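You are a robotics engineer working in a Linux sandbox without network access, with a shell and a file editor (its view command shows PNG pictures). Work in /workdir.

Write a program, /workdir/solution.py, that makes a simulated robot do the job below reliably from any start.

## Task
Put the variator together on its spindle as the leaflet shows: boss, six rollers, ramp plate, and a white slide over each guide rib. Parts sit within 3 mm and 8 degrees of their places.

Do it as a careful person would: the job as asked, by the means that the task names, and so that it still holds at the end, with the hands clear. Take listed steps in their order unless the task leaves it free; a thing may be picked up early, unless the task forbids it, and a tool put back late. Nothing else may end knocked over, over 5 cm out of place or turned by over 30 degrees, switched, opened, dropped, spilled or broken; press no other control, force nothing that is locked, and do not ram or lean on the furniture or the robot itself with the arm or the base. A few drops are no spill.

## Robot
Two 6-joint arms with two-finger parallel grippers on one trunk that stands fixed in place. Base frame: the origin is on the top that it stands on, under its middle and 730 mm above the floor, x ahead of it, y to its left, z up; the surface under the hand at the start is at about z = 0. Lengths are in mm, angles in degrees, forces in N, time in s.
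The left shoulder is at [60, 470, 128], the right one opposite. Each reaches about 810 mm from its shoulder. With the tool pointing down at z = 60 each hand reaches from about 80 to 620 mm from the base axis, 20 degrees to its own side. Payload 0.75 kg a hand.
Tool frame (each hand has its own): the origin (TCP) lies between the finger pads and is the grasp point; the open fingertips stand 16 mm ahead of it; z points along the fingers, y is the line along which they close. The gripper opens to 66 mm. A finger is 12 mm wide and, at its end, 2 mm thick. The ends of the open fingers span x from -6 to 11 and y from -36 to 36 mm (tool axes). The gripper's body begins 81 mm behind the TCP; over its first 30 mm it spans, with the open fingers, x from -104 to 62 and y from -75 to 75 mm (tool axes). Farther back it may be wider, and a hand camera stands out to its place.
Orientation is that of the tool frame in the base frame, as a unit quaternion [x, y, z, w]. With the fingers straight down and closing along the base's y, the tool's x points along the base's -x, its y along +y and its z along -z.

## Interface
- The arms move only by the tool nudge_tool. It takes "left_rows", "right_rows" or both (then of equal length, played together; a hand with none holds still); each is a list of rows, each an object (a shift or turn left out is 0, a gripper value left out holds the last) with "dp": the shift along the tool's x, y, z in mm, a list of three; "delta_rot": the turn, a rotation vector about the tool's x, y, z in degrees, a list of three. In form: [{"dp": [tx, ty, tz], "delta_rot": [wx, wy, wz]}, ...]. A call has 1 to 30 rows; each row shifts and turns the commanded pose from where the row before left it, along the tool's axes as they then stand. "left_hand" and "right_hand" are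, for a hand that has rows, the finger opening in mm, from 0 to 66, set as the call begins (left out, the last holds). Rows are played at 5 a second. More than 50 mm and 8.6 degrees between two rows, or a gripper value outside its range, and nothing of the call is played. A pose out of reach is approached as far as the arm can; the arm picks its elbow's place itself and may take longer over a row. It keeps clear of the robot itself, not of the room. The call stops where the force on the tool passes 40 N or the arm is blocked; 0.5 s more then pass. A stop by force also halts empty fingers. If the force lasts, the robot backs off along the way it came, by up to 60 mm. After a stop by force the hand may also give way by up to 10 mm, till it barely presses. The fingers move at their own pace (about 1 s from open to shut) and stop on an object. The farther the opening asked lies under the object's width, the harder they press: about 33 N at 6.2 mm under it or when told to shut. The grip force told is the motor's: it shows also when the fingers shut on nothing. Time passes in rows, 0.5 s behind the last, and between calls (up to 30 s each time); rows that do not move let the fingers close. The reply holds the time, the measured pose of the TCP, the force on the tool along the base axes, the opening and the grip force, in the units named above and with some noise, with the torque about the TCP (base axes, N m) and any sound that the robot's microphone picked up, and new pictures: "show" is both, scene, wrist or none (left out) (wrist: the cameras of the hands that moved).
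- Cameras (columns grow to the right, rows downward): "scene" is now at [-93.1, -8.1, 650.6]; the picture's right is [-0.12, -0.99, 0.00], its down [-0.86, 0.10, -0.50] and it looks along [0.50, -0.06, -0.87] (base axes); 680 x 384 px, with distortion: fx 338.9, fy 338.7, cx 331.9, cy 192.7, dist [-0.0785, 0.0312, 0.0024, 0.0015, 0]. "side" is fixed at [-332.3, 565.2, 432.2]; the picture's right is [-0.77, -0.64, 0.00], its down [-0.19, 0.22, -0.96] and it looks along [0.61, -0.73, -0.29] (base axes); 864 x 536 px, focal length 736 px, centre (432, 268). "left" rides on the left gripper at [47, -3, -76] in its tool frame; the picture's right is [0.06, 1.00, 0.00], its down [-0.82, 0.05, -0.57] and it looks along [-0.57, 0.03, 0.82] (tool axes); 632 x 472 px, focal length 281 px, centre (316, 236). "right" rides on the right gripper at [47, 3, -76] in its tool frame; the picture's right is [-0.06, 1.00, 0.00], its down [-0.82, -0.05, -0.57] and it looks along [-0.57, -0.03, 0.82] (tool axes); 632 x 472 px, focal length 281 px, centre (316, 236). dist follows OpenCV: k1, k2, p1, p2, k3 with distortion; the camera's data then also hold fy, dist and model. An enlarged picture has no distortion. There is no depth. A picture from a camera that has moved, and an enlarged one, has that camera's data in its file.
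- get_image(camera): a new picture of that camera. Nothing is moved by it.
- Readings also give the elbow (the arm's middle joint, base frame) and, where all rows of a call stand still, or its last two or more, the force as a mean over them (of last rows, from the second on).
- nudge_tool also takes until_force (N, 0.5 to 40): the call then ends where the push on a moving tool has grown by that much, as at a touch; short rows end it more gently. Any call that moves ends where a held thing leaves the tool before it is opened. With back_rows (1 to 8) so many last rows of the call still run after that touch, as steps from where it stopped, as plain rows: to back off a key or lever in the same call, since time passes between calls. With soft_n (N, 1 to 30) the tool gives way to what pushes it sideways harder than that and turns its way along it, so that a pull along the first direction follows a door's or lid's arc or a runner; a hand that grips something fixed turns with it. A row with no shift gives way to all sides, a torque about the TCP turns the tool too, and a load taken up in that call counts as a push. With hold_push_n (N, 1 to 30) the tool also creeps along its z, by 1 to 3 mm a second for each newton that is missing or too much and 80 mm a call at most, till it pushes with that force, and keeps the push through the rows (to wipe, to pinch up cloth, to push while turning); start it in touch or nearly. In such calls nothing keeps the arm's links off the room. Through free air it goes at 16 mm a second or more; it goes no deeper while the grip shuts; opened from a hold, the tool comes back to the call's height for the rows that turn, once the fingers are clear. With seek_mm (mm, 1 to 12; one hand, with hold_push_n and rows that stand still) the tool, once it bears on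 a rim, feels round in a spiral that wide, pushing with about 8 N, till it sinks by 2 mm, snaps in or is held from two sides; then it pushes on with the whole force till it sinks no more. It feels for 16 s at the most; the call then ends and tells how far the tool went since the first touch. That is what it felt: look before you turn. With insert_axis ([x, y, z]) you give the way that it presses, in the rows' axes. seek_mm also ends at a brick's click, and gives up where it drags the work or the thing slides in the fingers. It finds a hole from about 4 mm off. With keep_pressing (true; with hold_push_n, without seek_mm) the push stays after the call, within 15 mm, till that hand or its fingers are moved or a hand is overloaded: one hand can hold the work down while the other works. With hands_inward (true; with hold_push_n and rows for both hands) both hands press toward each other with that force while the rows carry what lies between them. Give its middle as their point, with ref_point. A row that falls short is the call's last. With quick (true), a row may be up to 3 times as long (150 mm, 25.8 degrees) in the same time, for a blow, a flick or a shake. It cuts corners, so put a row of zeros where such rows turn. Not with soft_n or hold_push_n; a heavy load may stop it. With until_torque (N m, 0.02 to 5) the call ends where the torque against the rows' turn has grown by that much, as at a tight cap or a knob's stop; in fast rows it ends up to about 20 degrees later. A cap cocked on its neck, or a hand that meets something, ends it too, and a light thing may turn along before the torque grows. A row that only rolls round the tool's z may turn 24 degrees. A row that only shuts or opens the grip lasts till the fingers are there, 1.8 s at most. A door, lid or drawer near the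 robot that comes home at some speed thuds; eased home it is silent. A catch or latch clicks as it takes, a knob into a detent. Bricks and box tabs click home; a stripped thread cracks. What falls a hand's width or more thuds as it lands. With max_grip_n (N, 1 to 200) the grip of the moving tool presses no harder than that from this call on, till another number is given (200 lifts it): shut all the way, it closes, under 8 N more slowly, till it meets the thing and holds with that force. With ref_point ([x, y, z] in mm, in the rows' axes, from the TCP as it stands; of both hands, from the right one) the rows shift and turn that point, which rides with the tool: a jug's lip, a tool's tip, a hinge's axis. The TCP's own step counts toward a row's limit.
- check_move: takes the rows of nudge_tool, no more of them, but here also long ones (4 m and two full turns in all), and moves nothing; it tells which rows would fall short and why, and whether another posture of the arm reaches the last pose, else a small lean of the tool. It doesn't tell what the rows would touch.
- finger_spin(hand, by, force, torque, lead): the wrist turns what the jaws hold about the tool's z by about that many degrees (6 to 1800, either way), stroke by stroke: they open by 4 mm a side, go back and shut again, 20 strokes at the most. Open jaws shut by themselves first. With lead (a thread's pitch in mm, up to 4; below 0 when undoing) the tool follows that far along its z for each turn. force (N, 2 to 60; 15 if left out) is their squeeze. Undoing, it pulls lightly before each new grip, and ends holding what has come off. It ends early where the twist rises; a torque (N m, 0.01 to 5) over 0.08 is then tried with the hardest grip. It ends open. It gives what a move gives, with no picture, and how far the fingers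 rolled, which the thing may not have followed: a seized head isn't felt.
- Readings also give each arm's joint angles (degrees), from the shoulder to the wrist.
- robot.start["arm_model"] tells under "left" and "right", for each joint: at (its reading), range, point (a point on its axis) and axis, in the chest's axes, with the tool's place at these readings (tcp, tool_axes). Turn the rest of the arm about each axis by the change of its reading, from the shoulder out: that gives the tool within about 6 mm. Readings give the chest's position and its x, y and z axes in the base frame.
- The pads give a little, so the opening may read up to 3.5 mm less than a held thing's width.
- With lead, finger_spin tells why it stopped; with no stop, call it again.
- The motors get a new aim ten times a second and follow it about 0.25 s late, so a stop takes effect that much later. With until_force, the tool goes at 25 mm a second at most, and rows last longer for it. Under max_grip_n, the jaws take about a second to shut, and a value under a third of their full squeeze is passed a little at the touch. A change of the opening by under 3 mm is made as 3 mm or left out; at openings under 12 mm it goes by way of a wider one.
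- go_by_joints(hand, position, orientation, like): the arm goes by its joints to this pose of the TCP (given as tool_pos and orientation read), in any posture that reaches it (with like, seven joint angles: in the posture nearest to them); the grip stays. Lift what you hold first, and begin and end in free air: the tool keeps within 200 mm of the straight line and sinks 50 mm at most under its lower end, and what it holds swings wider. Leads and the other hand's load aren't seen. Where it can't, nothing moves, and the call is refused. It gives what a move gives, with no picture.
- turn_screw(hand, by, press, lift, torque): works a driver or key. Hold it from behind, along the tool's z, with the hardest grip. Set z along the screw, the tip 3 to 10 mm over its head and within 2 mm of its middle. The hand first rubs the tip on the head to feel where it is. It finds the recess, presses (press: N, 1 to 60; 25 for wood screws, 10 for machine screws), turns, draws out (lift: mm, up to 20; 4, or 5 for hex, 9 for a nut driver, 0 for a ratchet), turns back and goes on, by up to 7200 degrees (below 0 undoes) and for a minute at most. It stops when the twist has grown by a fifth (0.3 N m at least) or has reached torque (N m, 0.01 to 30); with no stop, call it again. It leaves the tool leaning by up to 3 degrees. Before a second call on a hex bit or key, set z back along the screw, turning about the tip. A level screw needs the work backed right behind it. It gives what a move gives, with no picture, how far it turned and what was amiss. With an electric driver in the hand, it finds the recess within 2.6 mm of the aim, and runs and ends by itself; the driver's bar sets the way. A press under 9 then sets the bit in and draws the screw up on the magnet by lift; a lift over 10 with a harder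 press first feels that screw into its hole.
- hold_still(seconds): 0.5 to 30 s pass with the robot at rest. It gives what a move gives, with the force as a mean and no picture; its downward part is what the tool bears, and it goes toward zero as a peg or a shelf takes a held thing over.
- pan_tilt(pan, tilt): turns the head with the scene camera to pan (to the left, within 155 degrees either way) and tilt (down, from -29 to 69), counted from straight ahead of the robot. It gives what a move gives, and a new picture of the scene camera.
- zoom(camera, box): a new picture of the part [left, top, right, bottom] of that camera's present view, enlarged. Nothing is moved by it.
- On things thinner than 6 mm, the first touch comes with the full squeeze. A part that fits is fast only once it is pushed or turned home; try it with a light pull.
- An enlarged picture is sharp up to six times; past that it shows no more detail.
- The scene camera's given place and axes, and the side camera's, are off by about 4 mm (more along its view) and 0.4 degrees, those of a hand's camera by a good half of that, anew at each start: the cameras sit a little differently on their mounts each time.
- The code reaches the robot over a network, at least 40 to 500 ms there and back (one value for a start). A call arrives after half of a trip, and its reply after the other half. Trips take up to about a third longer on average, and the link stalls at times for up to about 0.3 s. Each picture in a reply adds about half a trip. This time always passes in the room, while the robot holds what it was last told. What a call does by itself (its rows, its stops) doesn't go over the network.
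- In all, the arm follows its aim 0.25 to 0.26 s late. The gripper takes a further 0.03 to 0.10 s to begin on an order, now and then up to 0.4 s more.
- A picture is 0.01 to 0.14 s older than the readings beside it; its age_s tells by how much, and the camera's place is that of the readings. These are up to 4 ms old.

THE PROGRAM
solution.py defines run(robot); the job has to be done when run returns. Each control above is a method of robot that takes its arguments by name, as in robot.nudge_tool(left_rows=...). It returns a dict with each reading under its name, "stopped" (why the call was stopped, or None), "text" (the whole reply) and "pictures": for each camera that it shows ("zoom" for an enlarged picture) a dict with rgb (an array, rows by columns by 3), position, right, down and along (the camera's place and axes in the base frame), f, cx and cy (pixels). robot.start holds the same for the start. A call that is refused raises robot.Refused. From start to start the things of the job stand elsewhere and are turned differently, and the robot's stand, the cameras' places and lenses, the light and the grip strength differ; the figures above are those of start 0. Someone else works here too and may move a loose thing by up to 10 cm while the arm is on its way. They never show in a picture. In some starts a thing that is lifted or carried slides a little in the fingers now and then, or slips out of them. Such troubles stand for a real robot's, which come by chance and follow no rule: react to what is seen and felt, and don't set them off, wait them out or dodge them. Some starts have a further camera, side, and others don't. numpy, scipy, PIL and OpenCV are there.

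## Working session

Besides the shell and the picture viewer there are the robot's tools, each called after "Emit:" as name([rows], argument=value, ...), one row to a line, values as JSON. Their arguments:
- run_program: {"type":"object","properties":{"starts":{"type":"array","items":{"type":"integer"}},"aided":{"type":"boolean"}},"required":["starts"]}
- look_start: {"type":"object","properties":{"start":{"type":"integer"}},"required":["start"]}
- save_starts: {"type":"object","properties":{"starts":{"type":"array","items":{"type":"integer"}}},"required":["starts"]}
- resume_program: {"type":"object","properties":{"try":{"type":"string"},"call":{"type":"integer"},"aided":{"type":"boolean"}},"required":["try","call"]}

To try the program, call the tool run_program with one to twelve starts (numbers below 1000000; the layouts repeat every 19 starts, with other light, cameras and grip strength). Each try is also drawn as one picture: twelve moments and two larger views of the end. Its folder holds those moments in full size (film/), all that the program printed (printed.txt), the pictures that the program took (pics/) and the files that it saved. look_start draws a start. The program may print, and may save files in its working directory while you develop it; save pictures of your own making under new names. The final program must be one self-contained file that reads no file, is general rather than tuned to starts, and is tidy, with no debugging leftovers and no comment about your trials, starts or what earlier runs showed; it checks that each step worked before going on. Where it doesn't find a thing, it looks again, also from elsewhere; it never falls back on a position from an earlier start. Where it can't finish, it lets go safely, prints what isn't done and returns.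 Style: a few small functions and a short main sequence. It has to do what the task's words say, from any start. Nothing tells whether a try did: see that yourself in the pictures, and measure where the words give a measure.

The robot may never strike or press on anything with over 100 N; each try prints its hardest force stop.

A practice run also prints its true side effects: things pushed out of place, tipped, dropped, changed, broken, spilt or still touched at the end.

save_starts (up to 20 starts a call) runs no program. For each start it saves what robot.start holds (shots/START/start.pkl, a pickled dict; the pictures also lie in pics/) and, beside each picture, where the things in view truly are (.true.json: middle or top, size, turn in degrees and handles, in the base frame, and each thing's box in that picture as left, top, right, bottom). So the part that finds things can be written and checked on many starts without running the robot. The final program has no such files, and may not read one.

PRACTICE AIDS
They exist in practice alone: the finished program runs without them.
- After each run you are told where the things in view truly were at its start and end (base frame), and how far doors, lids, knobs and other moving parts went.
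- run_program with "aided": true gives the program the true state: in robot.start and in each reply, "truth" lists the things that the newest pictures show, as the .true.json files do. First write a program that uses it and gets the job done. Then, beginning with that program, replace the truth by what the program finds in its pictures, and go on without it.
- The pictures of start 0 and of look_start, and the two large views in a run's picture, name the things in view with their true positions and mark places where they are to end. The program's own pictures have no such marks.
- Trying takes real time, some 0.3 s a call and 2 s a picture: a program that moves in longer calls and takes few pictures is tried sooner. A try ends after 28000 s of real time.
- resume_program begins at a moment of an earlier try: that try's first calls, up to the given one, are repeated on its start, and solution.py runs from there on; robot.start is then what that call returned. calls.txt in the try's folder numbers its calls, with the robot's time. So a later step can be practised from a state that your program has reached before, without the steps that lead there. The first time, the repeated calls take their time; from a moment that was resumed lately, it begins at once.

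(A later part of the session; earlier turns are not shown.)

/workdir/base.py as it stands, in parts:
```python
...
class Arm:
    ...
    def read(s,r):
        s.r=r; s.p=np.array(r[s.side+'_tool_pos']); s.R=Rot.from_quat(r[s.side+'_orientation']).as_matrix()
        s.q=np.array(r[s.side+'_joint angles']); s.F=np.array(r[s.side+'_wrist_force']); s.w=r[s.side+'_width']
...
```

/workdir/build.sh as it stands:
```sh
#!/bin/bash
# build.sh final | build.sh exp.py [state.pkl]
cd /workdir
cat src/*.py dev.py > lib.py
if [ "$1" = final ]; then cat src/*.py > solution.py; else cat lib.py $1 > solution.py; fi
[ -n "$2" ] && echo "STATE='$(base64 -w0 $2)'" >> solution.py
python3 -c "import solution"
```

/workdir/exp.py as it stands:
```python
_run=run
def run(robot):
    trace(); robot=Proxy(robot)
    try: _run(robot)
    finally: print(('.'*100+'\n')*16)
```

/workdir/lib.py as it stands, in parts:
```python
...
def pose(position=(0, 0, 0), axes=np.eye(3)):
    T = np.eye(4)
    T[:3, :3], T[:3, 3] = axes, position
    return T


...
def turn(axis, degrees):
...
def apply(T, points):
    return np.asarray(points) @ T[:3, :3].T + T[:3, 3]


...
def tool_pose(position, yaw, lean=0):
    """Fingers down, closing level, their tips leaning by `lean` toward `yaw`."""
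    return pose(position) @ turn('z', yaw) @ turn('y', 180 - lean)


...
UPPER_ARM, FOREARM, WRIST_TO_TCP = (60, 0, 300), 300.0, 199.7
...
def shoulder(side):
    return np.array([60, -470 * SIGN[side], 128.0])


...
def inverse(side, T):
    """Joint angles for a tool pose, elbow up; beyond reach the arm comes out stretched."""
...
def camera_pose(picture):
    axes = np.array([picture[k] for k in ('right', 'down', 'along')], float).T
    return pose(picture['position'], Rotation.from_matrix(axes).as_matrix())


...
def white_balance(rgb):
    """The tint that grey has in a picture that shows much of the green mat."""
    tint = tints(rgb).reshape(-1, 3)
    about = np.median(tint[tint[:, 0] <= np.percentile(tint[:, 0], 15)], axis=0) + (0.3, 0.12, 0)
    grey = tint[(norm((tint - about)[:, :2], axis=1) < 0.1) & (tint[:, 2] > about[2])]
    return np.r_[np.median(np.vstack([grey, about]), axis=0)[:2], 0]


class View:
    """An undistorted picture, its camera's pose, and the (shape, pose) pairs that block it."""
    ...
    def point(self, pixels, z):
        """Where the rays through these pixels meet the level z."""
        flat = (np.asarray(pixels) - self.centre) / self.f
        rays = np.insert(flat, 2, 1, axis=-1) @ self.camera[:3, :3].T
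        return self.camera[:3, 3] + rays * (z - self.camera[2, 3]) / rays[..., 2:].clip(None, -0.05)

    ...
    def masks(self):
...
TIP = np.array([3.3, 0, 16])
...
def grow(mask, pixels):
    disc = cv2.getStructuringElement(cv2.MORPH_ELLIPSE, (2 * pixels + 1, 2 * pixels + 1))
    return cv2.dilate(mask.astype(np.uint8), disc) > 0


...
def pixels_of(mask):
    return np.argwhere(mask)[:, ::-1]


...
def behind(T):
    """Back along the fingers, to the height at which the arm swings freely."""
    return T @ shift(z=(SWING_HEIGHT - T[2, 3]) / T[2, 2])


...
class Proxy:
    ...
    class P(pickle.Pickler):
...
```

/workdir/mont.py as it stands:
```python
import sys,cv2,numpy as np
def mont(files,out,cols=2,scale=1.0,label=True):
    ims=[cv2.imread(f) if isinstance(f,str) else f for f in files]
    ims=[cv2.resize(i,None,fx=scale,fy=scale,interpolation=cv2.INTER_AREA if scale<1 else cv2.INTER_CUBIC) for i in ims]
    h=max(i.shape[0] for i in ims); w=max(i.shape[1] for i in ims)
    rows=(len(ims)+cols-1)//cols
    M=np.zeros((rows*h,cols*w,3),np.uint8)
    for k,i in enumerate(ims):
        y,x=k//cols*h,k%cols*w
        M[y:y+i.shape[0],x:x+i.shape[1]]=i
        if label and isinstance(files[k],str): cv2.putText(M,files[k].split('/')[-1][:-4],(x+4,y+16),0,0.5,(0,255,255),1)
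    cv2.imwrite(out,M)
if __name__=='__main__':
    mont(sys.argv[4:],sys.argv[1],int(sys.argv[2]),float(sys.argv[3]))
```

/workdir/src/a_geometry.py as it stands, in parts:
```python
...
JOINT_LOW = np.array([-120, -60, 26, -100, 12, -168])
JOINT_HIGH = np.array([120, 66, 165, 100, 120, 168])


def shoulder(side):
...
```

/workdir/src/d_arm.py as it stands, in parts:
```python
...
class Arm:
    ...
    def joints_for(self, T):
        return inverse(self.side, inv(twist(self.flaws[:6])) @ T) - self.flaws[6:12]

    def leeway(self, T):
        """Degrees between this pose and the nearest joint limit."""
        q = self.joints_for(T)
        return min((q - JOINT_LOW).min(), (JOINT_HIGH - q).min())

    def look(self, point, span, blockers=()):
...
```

View /workdir/runs/029_start6/film.png

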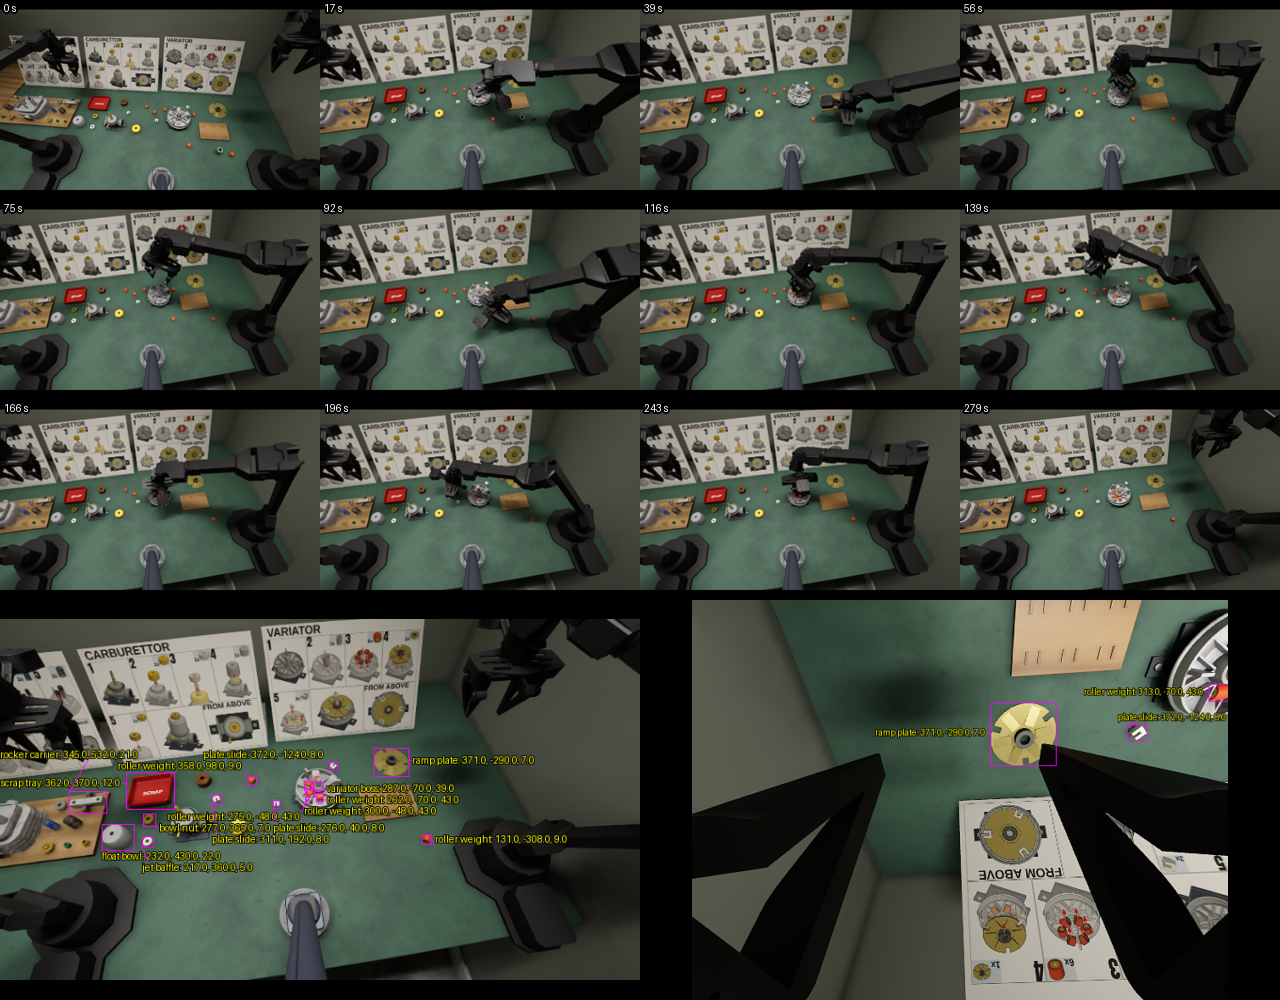

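```bash
cd /workdir; cat > t6.py <<'E'
from lib import *
import glob
for p,yaw,lean in (((159,-371,9),72,-10),((130,-315,9),54,0),((138,-255,31),75,0),((174,-126,31),75,0)):
    T=tool_pose(p,yaw,lean)@pose(-TIP)
    for U in (T,behind(T)):
        q=inverse('right',U); A=pose(shoulder('right'))@turn('z',q[0])@turn('y',q[1])
        print(p,q.round(),'corner',apply(A,(0,0,300)).round(),'elbow',apply(A,UPPER_ARM).round())
T=tool_pose((280,-390,270),0); q=inverse('right',T); A=pose(shoulder('right'))@turn('z',q[0])@turn('y',q[1]); print('home',q,apply(A,(0,0,300)))
for s in range(19):
    st=pickle.load(open(f'shots/{s}/start.pkl','rb')); pic=st['pictures']['scene']
    K=np.array([[pic['f'],0,pic['cx']],[0,pic['f'],pic['cy']],[0,0,1.]])
    pic=dict(pic); 
    if 'dist' in pic: pic['rgb']=cv2.undistort(pic['rgb'],K,np.array(pic['dist'],float))
    v=View(pic,camera_pose(pic),balance=white_balance(pic['rgb']))
    m=~grow(~v.masks['mat'],1); P=v.point(pixels_of(m),0)
    print(s,[np.percentile(P[(P[:,0]>a)&(P[:,0]<a+100),1],0.2).round() if ((P[:,0]>a)&(P[:,0]<a+100)).any() else None for a in range(-100,700,100)],'x',np.percentile(P[:,0],[.1,99.9]).round())
E
python3 t6.py; python3 mont.py v/m.png 2 0.8 start0/pics/000_side.png runs/029_start6/film/11*.png
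```

```text
(159, -371, 9) [ 51. -18. 153.  -4.  55. -18.] corner [   1. -542.  413.] elbow [  37. -498.  432.]
(159, -371, 9) [ 53. -29. 135.  -3.  83. -18.] corner [ -27. -585.  391.] elbow [   5. -543.  420.]
(130, -315, 9) [ 65. -20. 153.  -0.  47.  11.] corner [  18. -562.  410.] elbow [  41. -511.  431.]
(130, -315, 9) [ 65. -34. 138.  -0.  76.  11.] corner [ -10. -622.  377.] elbow [  11. -577.  410.]
(138, -255, 31) [ 70. -12. 140.   0.  51.  -5.] corner [  39. -528.  422.] elbow [  59. -472.  434.]
(138, -255, 31) [ 70. -21. 129.   0.  72.  -5.] corner [  23. -573.  407.] elbow [  42. -521.  429.]
(174, -126, 31) [ 72.  11. 113.   0.  57.  -3.] corner [  78. -417.  423.] elbow [  96. -361.  412.]
(174, -126, 31) [ 72.   4. 103.   0.  73.  -3.] corner [  66. -453.  427.] elbow [  85. -396.  424.]
home [ 19.98 -23.18 105.07  -0.    98.11  19.98] [ -50.96 -510.35  403.79]
0 [np.float64(-581.0), np.float64(-577.0), np.float64(-736.0), np.float64(-584.0), np.float64(-586.0), np.float64(-586.0), np.float64(-589.0), np.float64(-592.0)] x [-80. 712.]
1 [np.float64(-643.0), np.float64(-642.0), np.float64(-640.0), np.float64(-641.0), np.float64(-641.0), np.float64(-640.0), np.float64(-641.0), np.float64(-641.0)] x [-57. 732.]
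2 [np.float64(-582.0), np.float64(-574.0), np.float64(-578.0), np.float64(-581.0), np.float64(-581.0), np.float64(-580.0), np.float64(-581.0), np.float64(-581.0)] x [-57. 722.]
3 [np.float64(-596.0), np.float64(-593.0), np.float64(-590.0), np.float64(-591.0), np.float64(-591.0), np.float64(-590.0), np.float64(-591.0), np.float64(-592.0)] x [-57. 688.]
4 [np.float64(-583.0), np.float64(-579.0), np.float64(-581.0), np.float64(-580.0), np.float64(-580.0), np.float64(-578.0), np.float64(-578.0), np.float64(-578.0)] x [-62. 725.]
5 [np.float64(-587.0), np.float64(-579.0), np.float64(-583.0), np.float64(-585.0), np.float64(-583.0), np.float64(-583.0), np.float64(-584.0), np.float64(-584.0)] x [-103.  665.]
6 [np.float64(-309.0), np.float64(-384.0), np.float64(-607.0), np.float64(-609.0), np.float64(-609.0), np.float64(-609.0), np.float64(-611.0), np.float64(-612.0)] x [-68. 692.]
7 [np.float64(-584.0), np.float64(-571.0), np.float64(-578.0), np.float64(-580.0), np.float64(-579.0), np.float64(-580.0), np.float64(-580.0), np.float64(-634.0)] x [-106.  671.]
8 [np.float64(-585.0), np.float64(-578.0), np.float64(-581.0), np.float64(-580.0), np.float64(-580.0), np.float64(-578.0), np.float64(-579.0), np.float64(-580.0)] x [-64. 669.]
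9 [np.float64(-601.0), np.float64(-599.0), np.float64(-598.0), np.float64(-602.0), np.float64(-604.0), np.float64(-604.0), np.float64(-606.0), np.float64(-608.0)] x [-65. 702.]
10 [np.float64(-586.0), np.float64(-581.0), np.float64(-614.0), np.float64(-585.0), np.float64(-586.0), np.float64(-586.0), np.float64(-587.0), np.float64(-589.0)] x [-95. 737.]
11 [np.float64(-587.0), np.float64(-587.0), np.float64(-591.0), np.float64(-593.0), np.float64(-593.0), np.float64(-593.0), np.float64(-594.0), np.float64(-595.0)] x [-57. 729.]
12 [np.float64(-598.0), np.float64(-594.0), np.float64(-595.0), np.float64(-598.0), np.float64(-597.0), np.float64(-597.0), np.float64(-599.0), np.float64(-598.0)] x [-104.  685.]
13 [np.float64(-595.0), np.float64(-590.0), np.float64(-594.0), np.float64(-596.0), np.float64(-598.0), np.float64(-598.0), np.float64(-599.0), np.float64(-600.0)] x [-55. 747.]
14 [np.float64(-584.0), np.float64(-370.0), np.float64(-580.0), np.float64(-581.0), np.float64(-581.0), np.float64(-579.0), np.float64(-580.0), np.float64(-580.0)] x [-69. 683.]
15 [np.float64(-588.0), np.float64(-585.0), np.float64(-586.0), np.float64(-587.0), np.float64(-587.0), np.float64(-586.0), np.float64(-587.0), np.float64(-587.0)] x [-55. 741.]
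16 [np.float64(-583.0), np.float64(-576.0), np.float64(-579.0), np.float64(-582.0), np.float64(-584.0), np.float64(-584.0), np.float64(-585.0), np.float64(-585.0)] x [-57. 691.]
17 [np.float64(-641.0), np.float64(-641.0), np.float64(-634.0), np.float64(-638.0), np.float64(-639.0), np.float64(-637.0), np.float64(-639.0), np.float64(-639.0)] x [-54. 695.]
18 [np.float64(-594.0), np.float64(-586.0), np.float64(-592.0), np.float64(-594.0), np.float64(-595.0), np.float64(-595.0), np.float64(-596.0), np.float64(-599.0)] x [-80. 713.]
```

View /workdir/v/m.png

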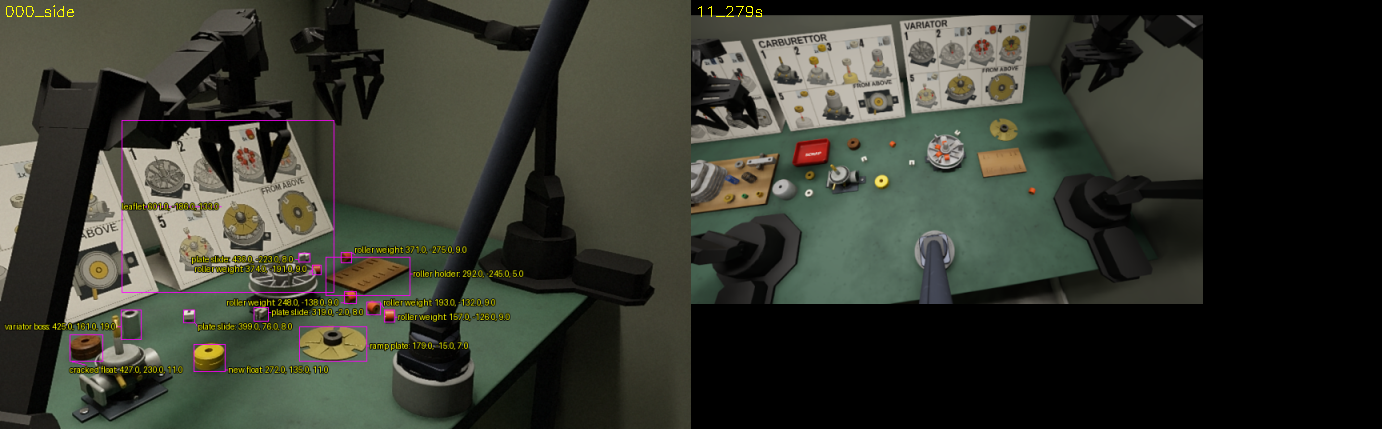

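```bash
cd /workdir; python3 - <<'E'
p='src/d_arm.py'; s=open(p).read()
s=s.replace('''        """Degrees between this pose and the nearest joint limit."""
        q = self.joints_for(T)
        return min((q - JOINT_LOW).min(), (JOINT_HIGH - q).min())
''','''        """Degrees left to the nearest joint limit, or till the elbow swings out over the table's edge."""
        q = self.joints_for(T)
        outboard = -UPPER_ARM[2] * np.sin(np.radians(q[:2])).prod()
        return min((q - JOINT_LOW).min(), (JOINT_HIGH - q).min(), (ELBOW_ROOM - outboard) / 5)
''')
open(p,'w').write(s)
p='src/a_geometry.py'; s=open(p).read()
s=s.replace("JOINT_HIGH = np.array([120, 66, 165, 100, 120, 168])\n","JOINT_HIGH = np.array([120, 66, 165, 100, 120, 168])\nELBOW_ROOM = 70\n")
open(p,'w').write(s)
E
sed -i 's/)\*16)/)*26)/' exp.py; ./build.sh exp.py
cat t1.py
```

```text
from lib import *
class R:
    start=pickle.load(open('shots/1/start.pkl','rb'))
import sys
for run in ['013_start20','013_start26','013_start29']:
    v,cam,cam2,W,z,LOG=pickle.load(open(f'runs/{run}/log.pkl','rb')); b=Bench(R); b.pulley=W; v=fat(v,b.things())
    for name,p,d in LOG:
        kind=KINDS[name]; sc,part=recognise(fat(d,b.things()),kind,p)
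        if sc<.48: continue
        t=time.time(); o=Obstacles(v,b.things(),[(kind.shape,part.pose)]); P=plans(part,b.arms,b.free_seats(kind),o)
        if not P: print(name,part.pose[:3,3],'NONE'); continue
        c,g,dr=P[0]
        print(f'{name:10} {sc:.2f}',part.pose[:3,3].round(),part.rest,len(P),g.arm.side,f'lean {lean_of(g.tool):.0f} w {g.width} cost {g.cost:.1f} -> {dr.seat} lean {lean_of(dr.target@inv(part.pose)@g.tool):.0f} {dr.cost:.1f}  {time.time()-t:.1f}s',dr.target[:3,3].round())
```

Emit:
run_program(starts=[4,6,0,1,3,5])

```text
start 4: the program ran to its end; ended at 645 s after 415 calls; force stops 0; side effects: none; picture: runs/030_start4/film.png
truly, at the start (base frame, mm): variator boss middle [226.0, 56.0, 19.0], turned 77.0 degrees; ramp plate middle [419.0, -219.0, 7.0], turned -9.0 degrees; roller weight middle [261.0, -20.0, 9.0], turned -49.0 degrees; roller weight middle [445.0, 6.0, 9.0], turned 50.0 degrees; roller weight middle [422.0, -115.0, 9.0], turned 135.0 degrees; roller weight middle [383.0, -140.0, 9.0], turned 178.0 degrees; roller weight middle [450.0, -49.0, 9.0], turned -17.0 degrees; roller weight middle [162.0, -374.0, 9.0], turned -105.0 degrees; plate slide middle [159.0, -52.0, 8.0], turned -19.0 degrees; plate slide middle [154.0, -116.0, 8.0], turned -130.0 degrees; plate slide middle [377.0, 143.0, 8.0], turned 7.0 degrees; new float middle [272.0, 135.0, 11.0], turned -90.0 degrees; roller holder middle [292.0, -245.0, 5.0], turned -90.0 degrees; cracked float middle [427.0, 230.0, 11.0], turned -90.0 degrees; bowl nut middle [327.0, 365.0, 7.0], turned -90.0 degrees; leaflet middle [619.0, -245.0, 133.0], turned -90.0 degrees
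truly, at the end (base frame, mm): variator boss middle [337.0, -70.0, 39.0], turned -126.0 degrees; ramp plate middle [337.0, -70.0, 65.0], turned 30.0 degrees; roller weight middle [362.0, -70.0, 43.0], turned 0.0 degrees; roller weight middle [350.0, -48.0, 43.0], turned 60.0 degrees; roller weight middle [324.0, -91.0, 43.0], turned -120.0 degrees; roller weight middle [312.0, -70.0, 43.0], turned 0.0 degrees; roller weight middle [324.0, -48.0, 43.0], turned -60.0 degrees; roller weight middle [350.0, -93.0, 43.0], turned 120.0 degrees; plate slide middle [337.0, -112.0, 62.0], turned -90.0 degrees; plate slide middle [301.0, -49.0, 62.0], turned 150.0 degrees; plate slide middle [373.0, -49.0, 62.0], turned 30.0 degrees; float bowl middle [282.0, 430.0, 22.0], turned -90.0 degrees; jet baffle middle [267.0, 360.0, 5.0], turned -90.0 degrees; bowl nut middle [327.0, 365.0, 7.0], turned -90.0 degrees; scrap tray middle [412.0, 370.0, 12.0], turned -90.0 degrees; roller holder middle [292.0, -245.0, 5.0], turned -90.0 degrees
..........................................................................
....................................................................................................
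....................................................................................................
....................................................................................................
....................................................................................................
....................................................................................................
....................................................................................................
....................................................................................................
....................................................................................................
....................................................................................................
....................................................................................................
....................................................................................................
....................................................................................................
....................................................................................................
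....................................................................................................
....................................................................................................
....................................................................................................
....................................................................................................
....................................................................................................
....................................................................................................
....................................................................................................
....................................................................................................
....................................................................................................
....................................................................................................
....................................................................................................

start 6: the program ran to its end; ended at 643 s after 418 calls; force stops 0; side effects: none; picture: runs/030_start6/film.png
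truly, at the start (base frame, mm): variator boss middle [139.0, -248.0, 19.0], turned -97.0 degrees; ramp plate middle [371.0, -290.0, 7.0], turned 11.0 degrees; roller weight middle [131.0, -308.0, 9.0], turned -127.0 degrees; roller weight middle [358.0, 98.0, 9.0], turned 132.0 degrees; roller weight middle [327.0, -152.0, 9.0], turned 35.0 degrees; roller weight middle [325.0, 55.0, 9.0], turned 70.0 degrees; roller weight middle [161.0, -119.0, 9.0], turned -51.0 degrees; roller weight middle [347.0, 3.0, 9.0], turned 50.0 degrees; plate slide middle [276.0, 40.0, 8.0], turned 176.0 degrees; plate slide middle [311.0, 192.0, 8.0], turned -161.0 degrees; plate slide middle [372.0, -124.0, 8.0], turned -46.0 degrees; rocker carrier middle [345.0, 532.0, 21.0], turned -90.0 degrees; scrap tray middle [362.0, 370.0, 12.0], turned -90.0 degrees; float bowl middle [232.0, 430.0, 22.0], turned -90.0 degrees; bowl nut middle [277.0, 365.0, 7.0], turned -90.0 degrees; jet baffle middle [217.0, 360.0, 5.0], turned -90.0 degrees
truly, at the end (base frame, mm): variator boss middle [287.0, -70.0, 39.0], turned -81.0 degrees; ramp plate middle [287.0, -70.0, 65.0], turned 30.0 degrees; roller weight middle [274.0, -91.0, 43.0], turned -120.0 degrees; roller weight middle [274.0, -47.0, 43.0], turned 121.0 degrees; roller weight middle [262.0, -70.0, 43.0], turned -1.0 degrees; roller weight middle [312.0, -69.0, 43.0], turned 0.0 degrees; plate slide middle [251.0, -50.0, 62.0], turned 150.0 degrees; plate slide middle [287.0, -112.0, 62.0], turned -90.0 degrees; plate slide middle [323.0, -49.0, 62.0], turned 30.0 degrees; float bowl middle [232.0, 430.0, 22.0], turned -90.0 degrees; bowl nut middle [277.0, 365.0, 7.0], turned -90.0 degrees; jet baffle middle [217.0, 360.0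, 5.0], turned -90.0 degrees; scrap tray middle [362.0, 370.0, 12.0], turned -90.0 degrees; rocker carrier middle [345.0, 532.0, 21.0], turned -90.0 degrees; roller holder middle [242.0, -245.0, 5.0], turned -90.0 degrees; cracked float middle [377.0, 230.0, 11.0], turned -90.0 degrees
..........................................................................
....................................................................................................
....................................................................................................
....................................................................................................
....................................................................................................
....................................................................................................
....................................................................................................
....................................................................................................
....................................................................................................
....................................................................................................
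....................................................................................................
....................................................................................................
....................................................................................................
....................................................................................................
....................................................................................................
....................................................................................................
....................................................................................................
....................................................................................................
....................................................................................................
....................................................................................................
....................................................................................................
....................................................................................................
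....................................................................................................
....................................................................................................
....................................................................................................

start 0: the program ran to its end; ended at 688 s after 446 calls; force stops 0; side effects: none; picture: runs/030_start0/film.png
truly, at the start (base frame, mm): variator boss middle [425.0, 161.0, 19.0], turned 76.0 degrees; ramp plate middle [179.0, -15.0, 7.0], turned 63.0 degrees; roller weight middle [157.0, -126.0, 9.0], turned 132.0 degrees; roller weight middle [374.0, -191.0, 9.0], turned -39.0 degrees; roller weight middle [371.0, -275.0, 9.0], turned -8.0 degrees; roller weight middle [248.0, -138.0, 9.0], turned -14.0 degrees; roller weight middle [416.0, -149.0, 9.0], turned -101.0 degrees; roller weight middle [193.0, -132.0, 9.0], turned -103.0 degrees; plate slide middle [436.0, -223.0, 8.0], turned 89.0 degrees; plate slide middle [399.0, 76.0, 8.0], turned -41.0 degrees; plate slide middle [319.0, -2.0, 8.0], turned 101.0 degrees; new float middle [272.0, 135.0, 11.0], turned -90.0 degrees; roller holder middle [292.0, -245.0, 5.0], turned -90.0 degrees; cracked float middle [427.0, 230.0, 11.0], turned -90.0 degrees; leaflet middle [601.0, -186.0, 133.0], turned -88.0 degrees; jet baffle middle [267.0, 360.0, 5.0], turned -90.0 degrees
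truly, at the end (base frame, mm): variator boss middle [337.0, -70.0, 39.0], turned -29.0 degrees; ramp plate middle [337.0, -70.0, 65.0], turned 151.0 degrees; roller weight middle [349.0, -48.0, 43.0], turned 61.0 degrees; roller weight middle [350.0, -92.0, 43.0], turned 120.0 degrees; roller weight middle [311.0, -69.0, 43.0], turned -180.0 degrees; roller weight middle [362.0, -70.0, 43.0], turned 1.0 degrees; roller weight middle [324.0, -91.0, 43.0], turned -120.0 degrees; roller weight middle [324.0, -48.0, 43.0], turned -60.0 degrees; plate slide middle [301.0, -50.0, 62.0], turned 151.0 degrees; plate slide middle [337.0, -111.0, 62.0], turned -90.0 degrees; plate slide middle [373.0, -49.0, 62.0], turned 30.0 degrees; float bowl middle [282.0, 430.0, 22.0], turned -90.0 degrees; jet baffle middle [267.0, 360.0, 5.0], turned -90.0 degrees; bowl nut middle [327.0, 365.0, 7.0], turned -90.0 degrees; scrap tray middle [412.0, 370.0, 12.0], turned -90.0 degrees; roller holder middle [292.0, -245.0, 5.0], turned -90.0 degrees
..........................................................................
....................................................................................................
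....................................................................................................
....................................................................................................
....................................................................................................
....................................................................................................
....................................................................................................
....................................................................................................
....................................................................................................
....................................................................................................
....................................................................................................
....................................................................................................
....................................................................................................
....................................................................................................
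....................................................................................................
....................................................................................................
....................................................................................................
....................................................................................................
....................................................................................................
....................................................................................................
....................................................................................................
....................................................................................................
....................................................................................................
....................................................................................................
....................................................................................................

start 1: the program ran to its end; ended at 404 s after 283 calls; force stops 2, the hardest at 44 N; side effects: none; picture: runs/030_start1/film.png
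truly, at the start (base frame, mm): variator boss middle [444.0, 33.0, 19.0], turned 123.0 degrees; ramp plate middle [429.0, -413.0, 7.0], turned -131.0 degrees; roller weight middle [321.0, -430.0, 9.0], turned 3.0 degrees; roller weight middle [205.0, -337.0, 17.0], turned 92.0 degrees; roller weight middle [259.0, -221.0, 17.0], turned 106.0 degrees; roller weight middle [398.0, -297.0, 7.0], turned -143.0 degrees; roller weight middle [437.0, -181.0, 9.0], turned -141.0 degrees; roller weight middle [272.0, -59.0, 9.0], turned -64.0 degrees; plate slide middle [181.0, -70.0, 8.0], turned -23.0 degrees; plate slide middle [231.0, -150.0, 8.0], turned 34.0 degrees; plate slide middle [438.0, -59.0, 8.0], turned -151.0 degrees; rocker carrier middle [395.0, 482.0, 21.0], turned -90.0 degrees; float bowl middle [282.0, 380.0, 22.0], turned -90.0 degrees; scrap tray middle [412.0, 320.0, 12.0], turned -90.0 degrees; lapped cylinder head middle [340.0, 666.0, 76.0], turned -90.0 degrees; roller holder middle [245.0, -285.0, 5.0], turned -91.0 degrees
truly, at the end (base frame, mm): variator boss middle [337.0, -120.0, 39.0], turned -46.0 degrees; ramp plate middle [429.0, -413.0, 7.0], turned -131.0 degrees; roller weight middle [321.0, -430.0, 9.0], turned 3.0 degrees; roller weight middle [206.0, -338.0, 17.0], turned 92.0 degrees; roller weight middle [311.0, -120.0, 43.0], turned 179.0 degrees; roller weight middle [398.0, -297.0, 7.0], turned -143.0 degrees; roller weight middle [324.0, -97.0, 43.0], turned -60.0 degrees; roller weight middle [349.0, -142.0, 43.0], turned -60.0 degrees; plate slide middle [181.0, -70.0, 8.0], turned -23.0 degrees; plate slide middle [231.0, -150.0, 8.0], turned 34.0 degrees; plate slide middle [438.0, -59.0, 8.0], turned -151.0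 degrees; float bowl middle [282.0, 380.0, 22.0], turned -90.0 degrees; jet baffle middle [267.0, 310.0, 5.0], turned -90.0 degrees; bowl nut middle [327.0, 315.0, 7.0], turned -90.0 degrees; roller holder middle [246.0, -285.0, 5.0], turned -90.0 degrees; rocker carrier middle [395.0, 482.0, 21.0], turned -90.0 degrees
..........................................................................
....................................................................................................
....................................................................................................
....................................................................................................
....................................................................................................
....................................................................................................
....................................................................................................
....................................................................................................
....................................................................................................
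....................................................................................................
....................................................................................................
....................................................................................................
....................................................................................................
....................................................................................................
....................................................................................................
....................................................................................................
....................................................................................................
....................................................................................................
....................................................................................................
....................................................................................................
....................................................................................................
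....................................................................................................
....................................................................................................
....................................................................................................
....................................................................................................

start 3: the program ran to its end; ended at 805 s after 493 calls; force stops 0; side effects: none; picture: runs/030_start3/film.png
truly, at the start (base frame, mm): variator boss middle [115.0, -166.0, 19.0], turned 86.0 degrees; ramp plate middle [404.0, -287.0, 7.0], turned -84.0 degrees; roller weight middle [460.0, -125.0, 9.0], turned 24.0 degrees; roller weight middle [421.0, -111.0, 9.0], turned -12.0 degrees; roller weight middle [319.0, 43.0, 9.0], turned -28.0 degrees; roller weight middle [254.0, -18.0, 9.0], turned 1.0 degrees; roller weight middle [188.0, -164.0, 9.0], turned 73.0 degrees; roller weight middle [425.0, -30.0, 9.0], turned -103.0 degrees; plate slide middle [371.0, -180.0, 8.0], turned -67.0 degrees; plate slide middle [478.0, -193.0, 8.0], turned -162.0 degrees; plate slide middle [376.0, 61.0, 8.0], turned 25.0 degrees; new float middle [272.0, 135.0, 11.0], turned -90.0 degrees; roller holder middle [292.0, -245.0, 5.0], turned -90.0 degrees; cracked float middle [427.0, 230.0, 11.0], turned -90.0 degrees; leaflet middle [621.0, 260.0, 133.0], turned -90.0 degrees; bowl nut middle [327.0, 365.0, 7.0], turned -90.0 degrees
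truly, at the end (base frame, mm): variator boss middle [337.0, -70.0, 39.0], turned 103.0 degrees; ramp plate middle [404.0, -287.0, 7.0], turned -84.0 degrees; roller weight middle [350.0, -92.0, 43.0], turned -60.0 degrees; roller weight middle [312.0, -70.0, 43.0], turned 0.0 degrees; roller weight middle [350.0, -48.0, 43.0], turned 59.0 degrees; roller weight middle [363.0, -70.0, 43.0], turned 180.0 degrees; roller weight middle [324.0, -47.0, 43.0], turned 120.0 degrees; roller weight middle [172.0, 39.0, 9.0], turned -61.0 degrees; plate slide middle [371.0, -180.0, 8.0], turned -67.0 degrees; plate slide middle [478.0, -193.0, 8.0], turned -162.0 degrees; plate slide middle [376.0, 61.0, 8.0], turned 25.0 degrees; float bowl middle [282.0, 430.0, 22.0], turned -90.0 degrees; jet baffle middle [267.0, 360.0, 5.0], turned -90.0 degrees; bowl nut middle [327.0, 365.0, 7.0], turned -90.0 degrees; scrap tray middle [412.0, 370.0, 12.0], turned -90.0 degrees; roller holder middle [292.0, -245.0, 5.0], turned -90.0 degrees
..........................................................................
....................................................................................................
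....................................................................................................
....................................................................................................
....................................................................................................
....................................................................................................
....................................................................................................
....................................................................................................
....................................................................................................
....................................................................................................
....................................................................................................
....................................................................................................
....................................................................................................
....................................................................................................
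....................................................................................................
....................................................................................................
....................................................................................................
....................................................................................................
....................................................................................................
....................................................................................................
....................................................................................................
....................................................................................................
....................................................................................................
....................................................................................................
....................................................................................................

start 5: the program ran to its end; ended at 412 s after 212 calls; force stops 0; side effects: none; picture: runs/030_start5/film.png
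truly, at the start (base frame, mm): variator boss middle [243.0, 24.0, 19.0], turned 25.0 degrees; ramp plate middle [373.0, -273.0, 7.0], turned -10.0 degrees; roller weight middle [170.0, -125.0, 9.0], turned 168.0 degrees; roller weight middle [175.0, -338.0, 9.0], turned -138.0 degrees; roller weight middle [259.0, -290.0, 17.0], turned 96.0 degrees; roller weight middle [320.0, -337.0, 9.0], turned 150.0 degrees; roller weight middle [200.0, -81.0, 9.0], turned 41.0 degrees; roller weight middle [376.0, -90.0, 9.0], turned -37.0 degrees; plate slide middle [165.0, -186.0, 8.0], turned -137.0 degrees; plate slide middle [293.0, 89.0, 8.0], turned 99.0 degrees; plate slide middle [359.0, -155.0, 8.0], turned 18.0 degrees; float bowl middle [232.0, 430.0, 22.0], turned -90.0 degrees; rocker carrier middle [345.0, 532.0, 21.0], turned -90.0 degrees; roller holder middle [242.0, -245.0, 5.0], turned -90.0 degrees; bowl nut middle [277.0, 365.0, 7.0], turned -90.0 degrees; scrap tray middle [362.0, 370.0, 12.0], turned -90.0 degrees
truly, at the end (base frame, mm): variator boss middle [287.0, -70.0, 39.0], turned -116.0 degrees; ramp plate middle [373.0, -273.0, 7.0], turned -10.0 degrees; roller weight middle [274.0, -48.0, 43.0], turned -61.0 degrees; roller weight middle [175.0, -338.0, 9.0], turned -138.0 degrees; roller weight middle [261.0, -290.0, 17.0], turned 96.0 degrees; roller weight middle [320.0, -337.0, 9.0], turned 150.0 degrees; roller weight middle [313.0, -70.0, 43.0], turned 0.0 degrees; roller weight middle [376.0, -90.0, 9.0], turned -37.0 degrees; plate slide middle [165.0, -186.0, 8.0], turned -137.0 degrees; plate slide middle [293.0, 89.0, 8.0], turned 99.0 degrees; plate slide middle [359.0, -155.0, 8.0], turned 18.0 degrees; float bowl middle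 [232.0, 430.0, 22.0], turned -90.0 degrees; bowl nut middle [277.0, 365.0, 7.0], turned -90.0 degrees; jet baffle middle [217.0, 360.0, 5.0], turned -90.0 degrees; scrap tray middle [362.0, 370.0, 12.0], turned -90.0 degrees; rocker carrier middle [345.0, 532.0, 21.0], turned -90.0 degrees
..........................................................................
....................................................................................................
....................................................................................................
....................................................................................................
....................................................................................................
....................................................................................................
....................................................................................................
....................................................................................................
....................................................................................................
....................................................................................................
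....................................................................................................
....................................................................................................
....................................................................................................
....................................................................................................
....................................................................................................
....................................................................................................
....................................................................................................
....................................................................................................
....................................................................................................
....................................................................................................
....................................................................................................
....................................................................................................
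....................................................................................................
....................................................................................................
....................................................................................................
```

```bash
cd /workdir; for s in 1 3 5; do echo == $s; grep -E "PLAN|!!|False" runs/030_start$s/printed.txt | cut -c1-190; done; for s in 4 6 0; do echo == $s; grep -E "!!|False" runs/030_start$s/printed.txt | cut -c1-190; done
```

```text
== 1
  25.8 PLAN boss [446.  35.  19.] rest 0 left yaw -45 lean 10 w 24 cost 2.2 -> seat None [155.  35.  19.] lean 10 cost 1.6
  48.6 PLAN boss [446.  35.  19.] rest 0 left yaw -45 lean 10 w 24 cost 2.2 -> seat None [155.  35.  19.] lean 10 cost 1.7
  91.2 PLAN boss [154.  36.  19.] rest 0 right yaw -60 lean 0 w 24 cost 1.0 -> seat 0 [ 340. -119.   39.] lean 0 cost 6.8
 141.7 PLAN roller [275. -59.   9.] rest 0 right yaw 114 lean 0 w 14 cost 1.2 -> seat 4 [ 353. -141.   43.] lean -15 cost 7.9
 173.5 PLAN roller [ 263. -221.   17.] rest 0 right yaw 105 lean -10 w 14 cost 3.2 -> seat 2 [ 315. -119.   43.] lean 15 cost 8.0
 199.9    sink False [-0.72  0.6   8.13] [-3.1 -4.1 18.1]
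 207.8    sink False [0.04 0.21 8.87] [-1.7 -4.  19.6]
 215.4    sink False [0.2  0.36 9.03] [-2.2 -4.9 20.2]
 228.9    sink False [-0.24  0.3   8.86] [-3.9 -6.4 20.3]
 249.1   !! advance the roller does not go in
 251.4 PLAN roller [153.  36.   9.] rest 0 right yaw -62 lean 0 w 14 cost 1.1 -> seat 2 [ 315. -119.   43.] lean 15 cost 8.0
 295.3 PLAN roller [ 440. -180.    9.] rest 0 right yaw 43 lean 0 w 14 cost 1.2 -> seat 1 [328. -97.  43.] lean 15 cost 8.1
 327.6 PLAN roller [ 401. -296.    7.] rest 1 right yaw 105 lean -35 w 18 cost 5.4 -> seat None [155.  35.   9.] lean 55 cost 6.5
 338.4   !! approach the right arm was stopped (stopped in row 13 (right hand): the force on the tool passed its limit at 44 N (the readings are from after the stop); the commanded pose is n
 342.3 PLAN roller [ 401. -296.    7.] rest 1 right yaw 105 lean -35 w 18 cost 5.4 -> seat None [155.  35.   9.] lean 55 cost 6.5
 353.4   !! approach the right arm was stopped (stopped in row 13 (right hand): the force on the tool passed its limit at 44 N (the readings are from after the stop); the commanded pose is n
 357.3 PLAN roller [ 209. -337.   17.] rest 0 right yaw 90 lean -35 w 14 cost 4.7 -> seat 5 [ 366. -119.   43.] lean 15 cost 8.1
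 391.0    approach False [-0.12 -0.26 -3.1 ]
 393.8   !! advance the fingers do not get down to the roller
== 3
  30.0 PLAN boss [ 115. -173.   19.] rest 0 right yaw 90 lean -10 w 24 cost 2.5 -> seat None [140. -70.  19.] lean -10 cost 1.7
  62.7 PLAN boss [140. -70.  19.] rest 0 right yaw 75 lean 0 w 24 cost 1.1 -> seat 0 [336. -75.  39.] lean 0 cost 6.6
 117.4 PLAN roller [253. -24.   9.] rest 0 right yaw -178 lean 0 w 14 cost 1.1 -> seat 5 [362. -75.  43.] lean 15 cost 7.8
 154.6 PLAN roller [ 188. -170.    9.] rest 0 right yaw 70 lean -10 w 14 cost 2.3 -> seat 1 [324. -54.  43.] lean 15 cost 7.9
 160.1   !! sight_part the roller is not where it was
 164.6 PLAN roller [ 239. -136.    9.] rest 0 right yaw 9 lean 0 w 14 cost 1.6 -> seat 1 [324. -54.  43.] lean 15 cost 7.9
 199.0 PLAN roller [317.  37.   9.] rest 0 left yaw 60 lean 0 w 18 cost 1.1 -> seat None [170.  35.   9.] lean 0 cost 1.0
 223.8 PLAN roller [317.  37.   9.] rest 0 left yaw 61 lean 0 w 18 cost 1.1 -> seat None [170.  35.   9.] lean 0 cost 1.1
 258.4 PLAN roller [168.  34.   9.] rest 0 right yaw 177 lean 0 w 14 cost 1.2 -> seat 0 [349. -53.  43.] lean 15 cost 7.9
 298.4 PLAN roller [ 459. -130.    9.] rest 0 right yaw 114 lean 0 w 18 cost 1.6 -> seat None [170.  35.   9.] lean 0 cost 1.2
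 340.2 PLAN roller [171.  35.   9.] rest 0 right yaw -148 lean 0 w 14 cost 1.2 -> seat 4 [349. -97.  43.] lean 15 cost 7.9
 383.7 PLAN roller [ 420. -116.    9.] rest 0 right yaw 169 lean 0 w 14 cost 1.1 -> seat 2 [311. -76.  43.] lean 15 cost 8.0
 421.5   !! advance the right arm was stopped (stopped in row 6 (right hand): the held thing left the tool; the commanded pose is now the measured one)
 424.3 PLAN roller [424. -35.   9.] rest 0 left yaw 78 lean -20 w 14 cost 3.9 -> seat None [170.  35.   9.] lean -20 cost 2.9
 470.9 PLAN roller [170.  34.   9.] rest 0 right yaw 177 lean 0 w 14 cost 1.2 -> seat 2 [311. -76.  43.] lean 15 cost 8.0
 509.3    sink False [ 0.75  0.43 13.08] [-0.7 -4.6 24.5]
 540.9    sink False [ 0.17  1.27 13.85] [-3.  -4.9 25.2]
 572.8    sink False [-0.59 -0.02 13.96] [-3.  -7.2 25.5]
 602.5    approach False [-0.51 -0.9  -5.85]
 604.4    sink False [ 2.16  1.04 14.59] [-1.6 -3.8 24.5]
 628.4   !! advance the roller does not go in
 630.7 PLAN roller [171.  36.   9.] rest 0 right yaw -62 lean 0 w 14 cost 1.2 -> seat 2 [311. -76.  43.] lean 15 cost 8.0
 688.6    sink False [ 2.82  0.5  12.93] [ 1.  -3.6 20.5]
 714.0    sink False [ 0.59  0.06 13.81] [-1.8 -6.3 22.8]
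 739.6    sink False [ 1.68  0.73 13.27] [ 0.  -1.1 23.8]
 769.1    approach False [-1.07 -0.22 -6.14]
 771.0    sink False [ 2.05  0.68 14.08] [-0.9 -4.  23.1]
 791.4   !! advance the roller does not go in
== 5
  36.7 PLAN boss [236.  22.  19.] rest 0 right yaw -150 lean 0 w 24 cost 1.1 -> seat 0 [280. -72.  39.] lean 0 cost 6.7
 107.1 PLAN roller [193. -84.   9.] rest 0 right yaw 41 lean 10 w 14 cost 2.6 -> seat 5 [306. -72.  43.] lean 15 cost 7.9
 150.4 PLAN roller [ 163. -127.    9.] rest 0 right yaw -9 lean 0 w 14 cost 1.8 -> seat 1 [268. -50.  43.] lean 15 cost 7.9
 201.8 PLAN roller [ 252. -293.   17.] rest 0 right yaw 97 lean -20 w 14 cost 4.2 -> seat 0 [293. -50.  43.] lean 15 cost 8.0
 246.0    approach False [ 0.05  0.38 -3.54]
 249.2   !! advance the fingers do not get down to the roller
 251.2 PLAN roller [ 252. -292.   17.] rest 0 right yaw 97 lean -20 w 14 cost 4.2 -> seat 0 [293. -50.  43.] lean 15 cost 8.0
 294.7    approach False [ 0.21 -0.56 -3.86]
 297.9   !! advance the fingers do not get down to the roller
 299.9 PLAN roller [ 253. -292.   17.] rest 0 right yaw 97 lean -20 w 14 cost 4.2 -> seat 0 [293. -50.  43.] lean 15 cost 8.0
 344.7    approach False [-0.04 -0.93 -3.78]
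 348.0   !! advance the fingers do not get down to the roller
 350.0 PLAN roller [ 253. -292.   17.] rest 0 right yaw 97 lean -20 w 14 cost 4.2 -> seat 0 [293. -50.  43.] lean 15 cost 8.0
 394.1    approach False [-1.17 -0.8  -4.38]
 397.4   !! advance the fingers do not get down to the roller
== 4
== 6
== 0
 211.8    sink False [-0.1   0.76  6.1 ] [-1.5 -3.6 14.7]
 308.0    sink False [-0.11  0.83  7.13] [-3.3 -4.6 12.8]
```

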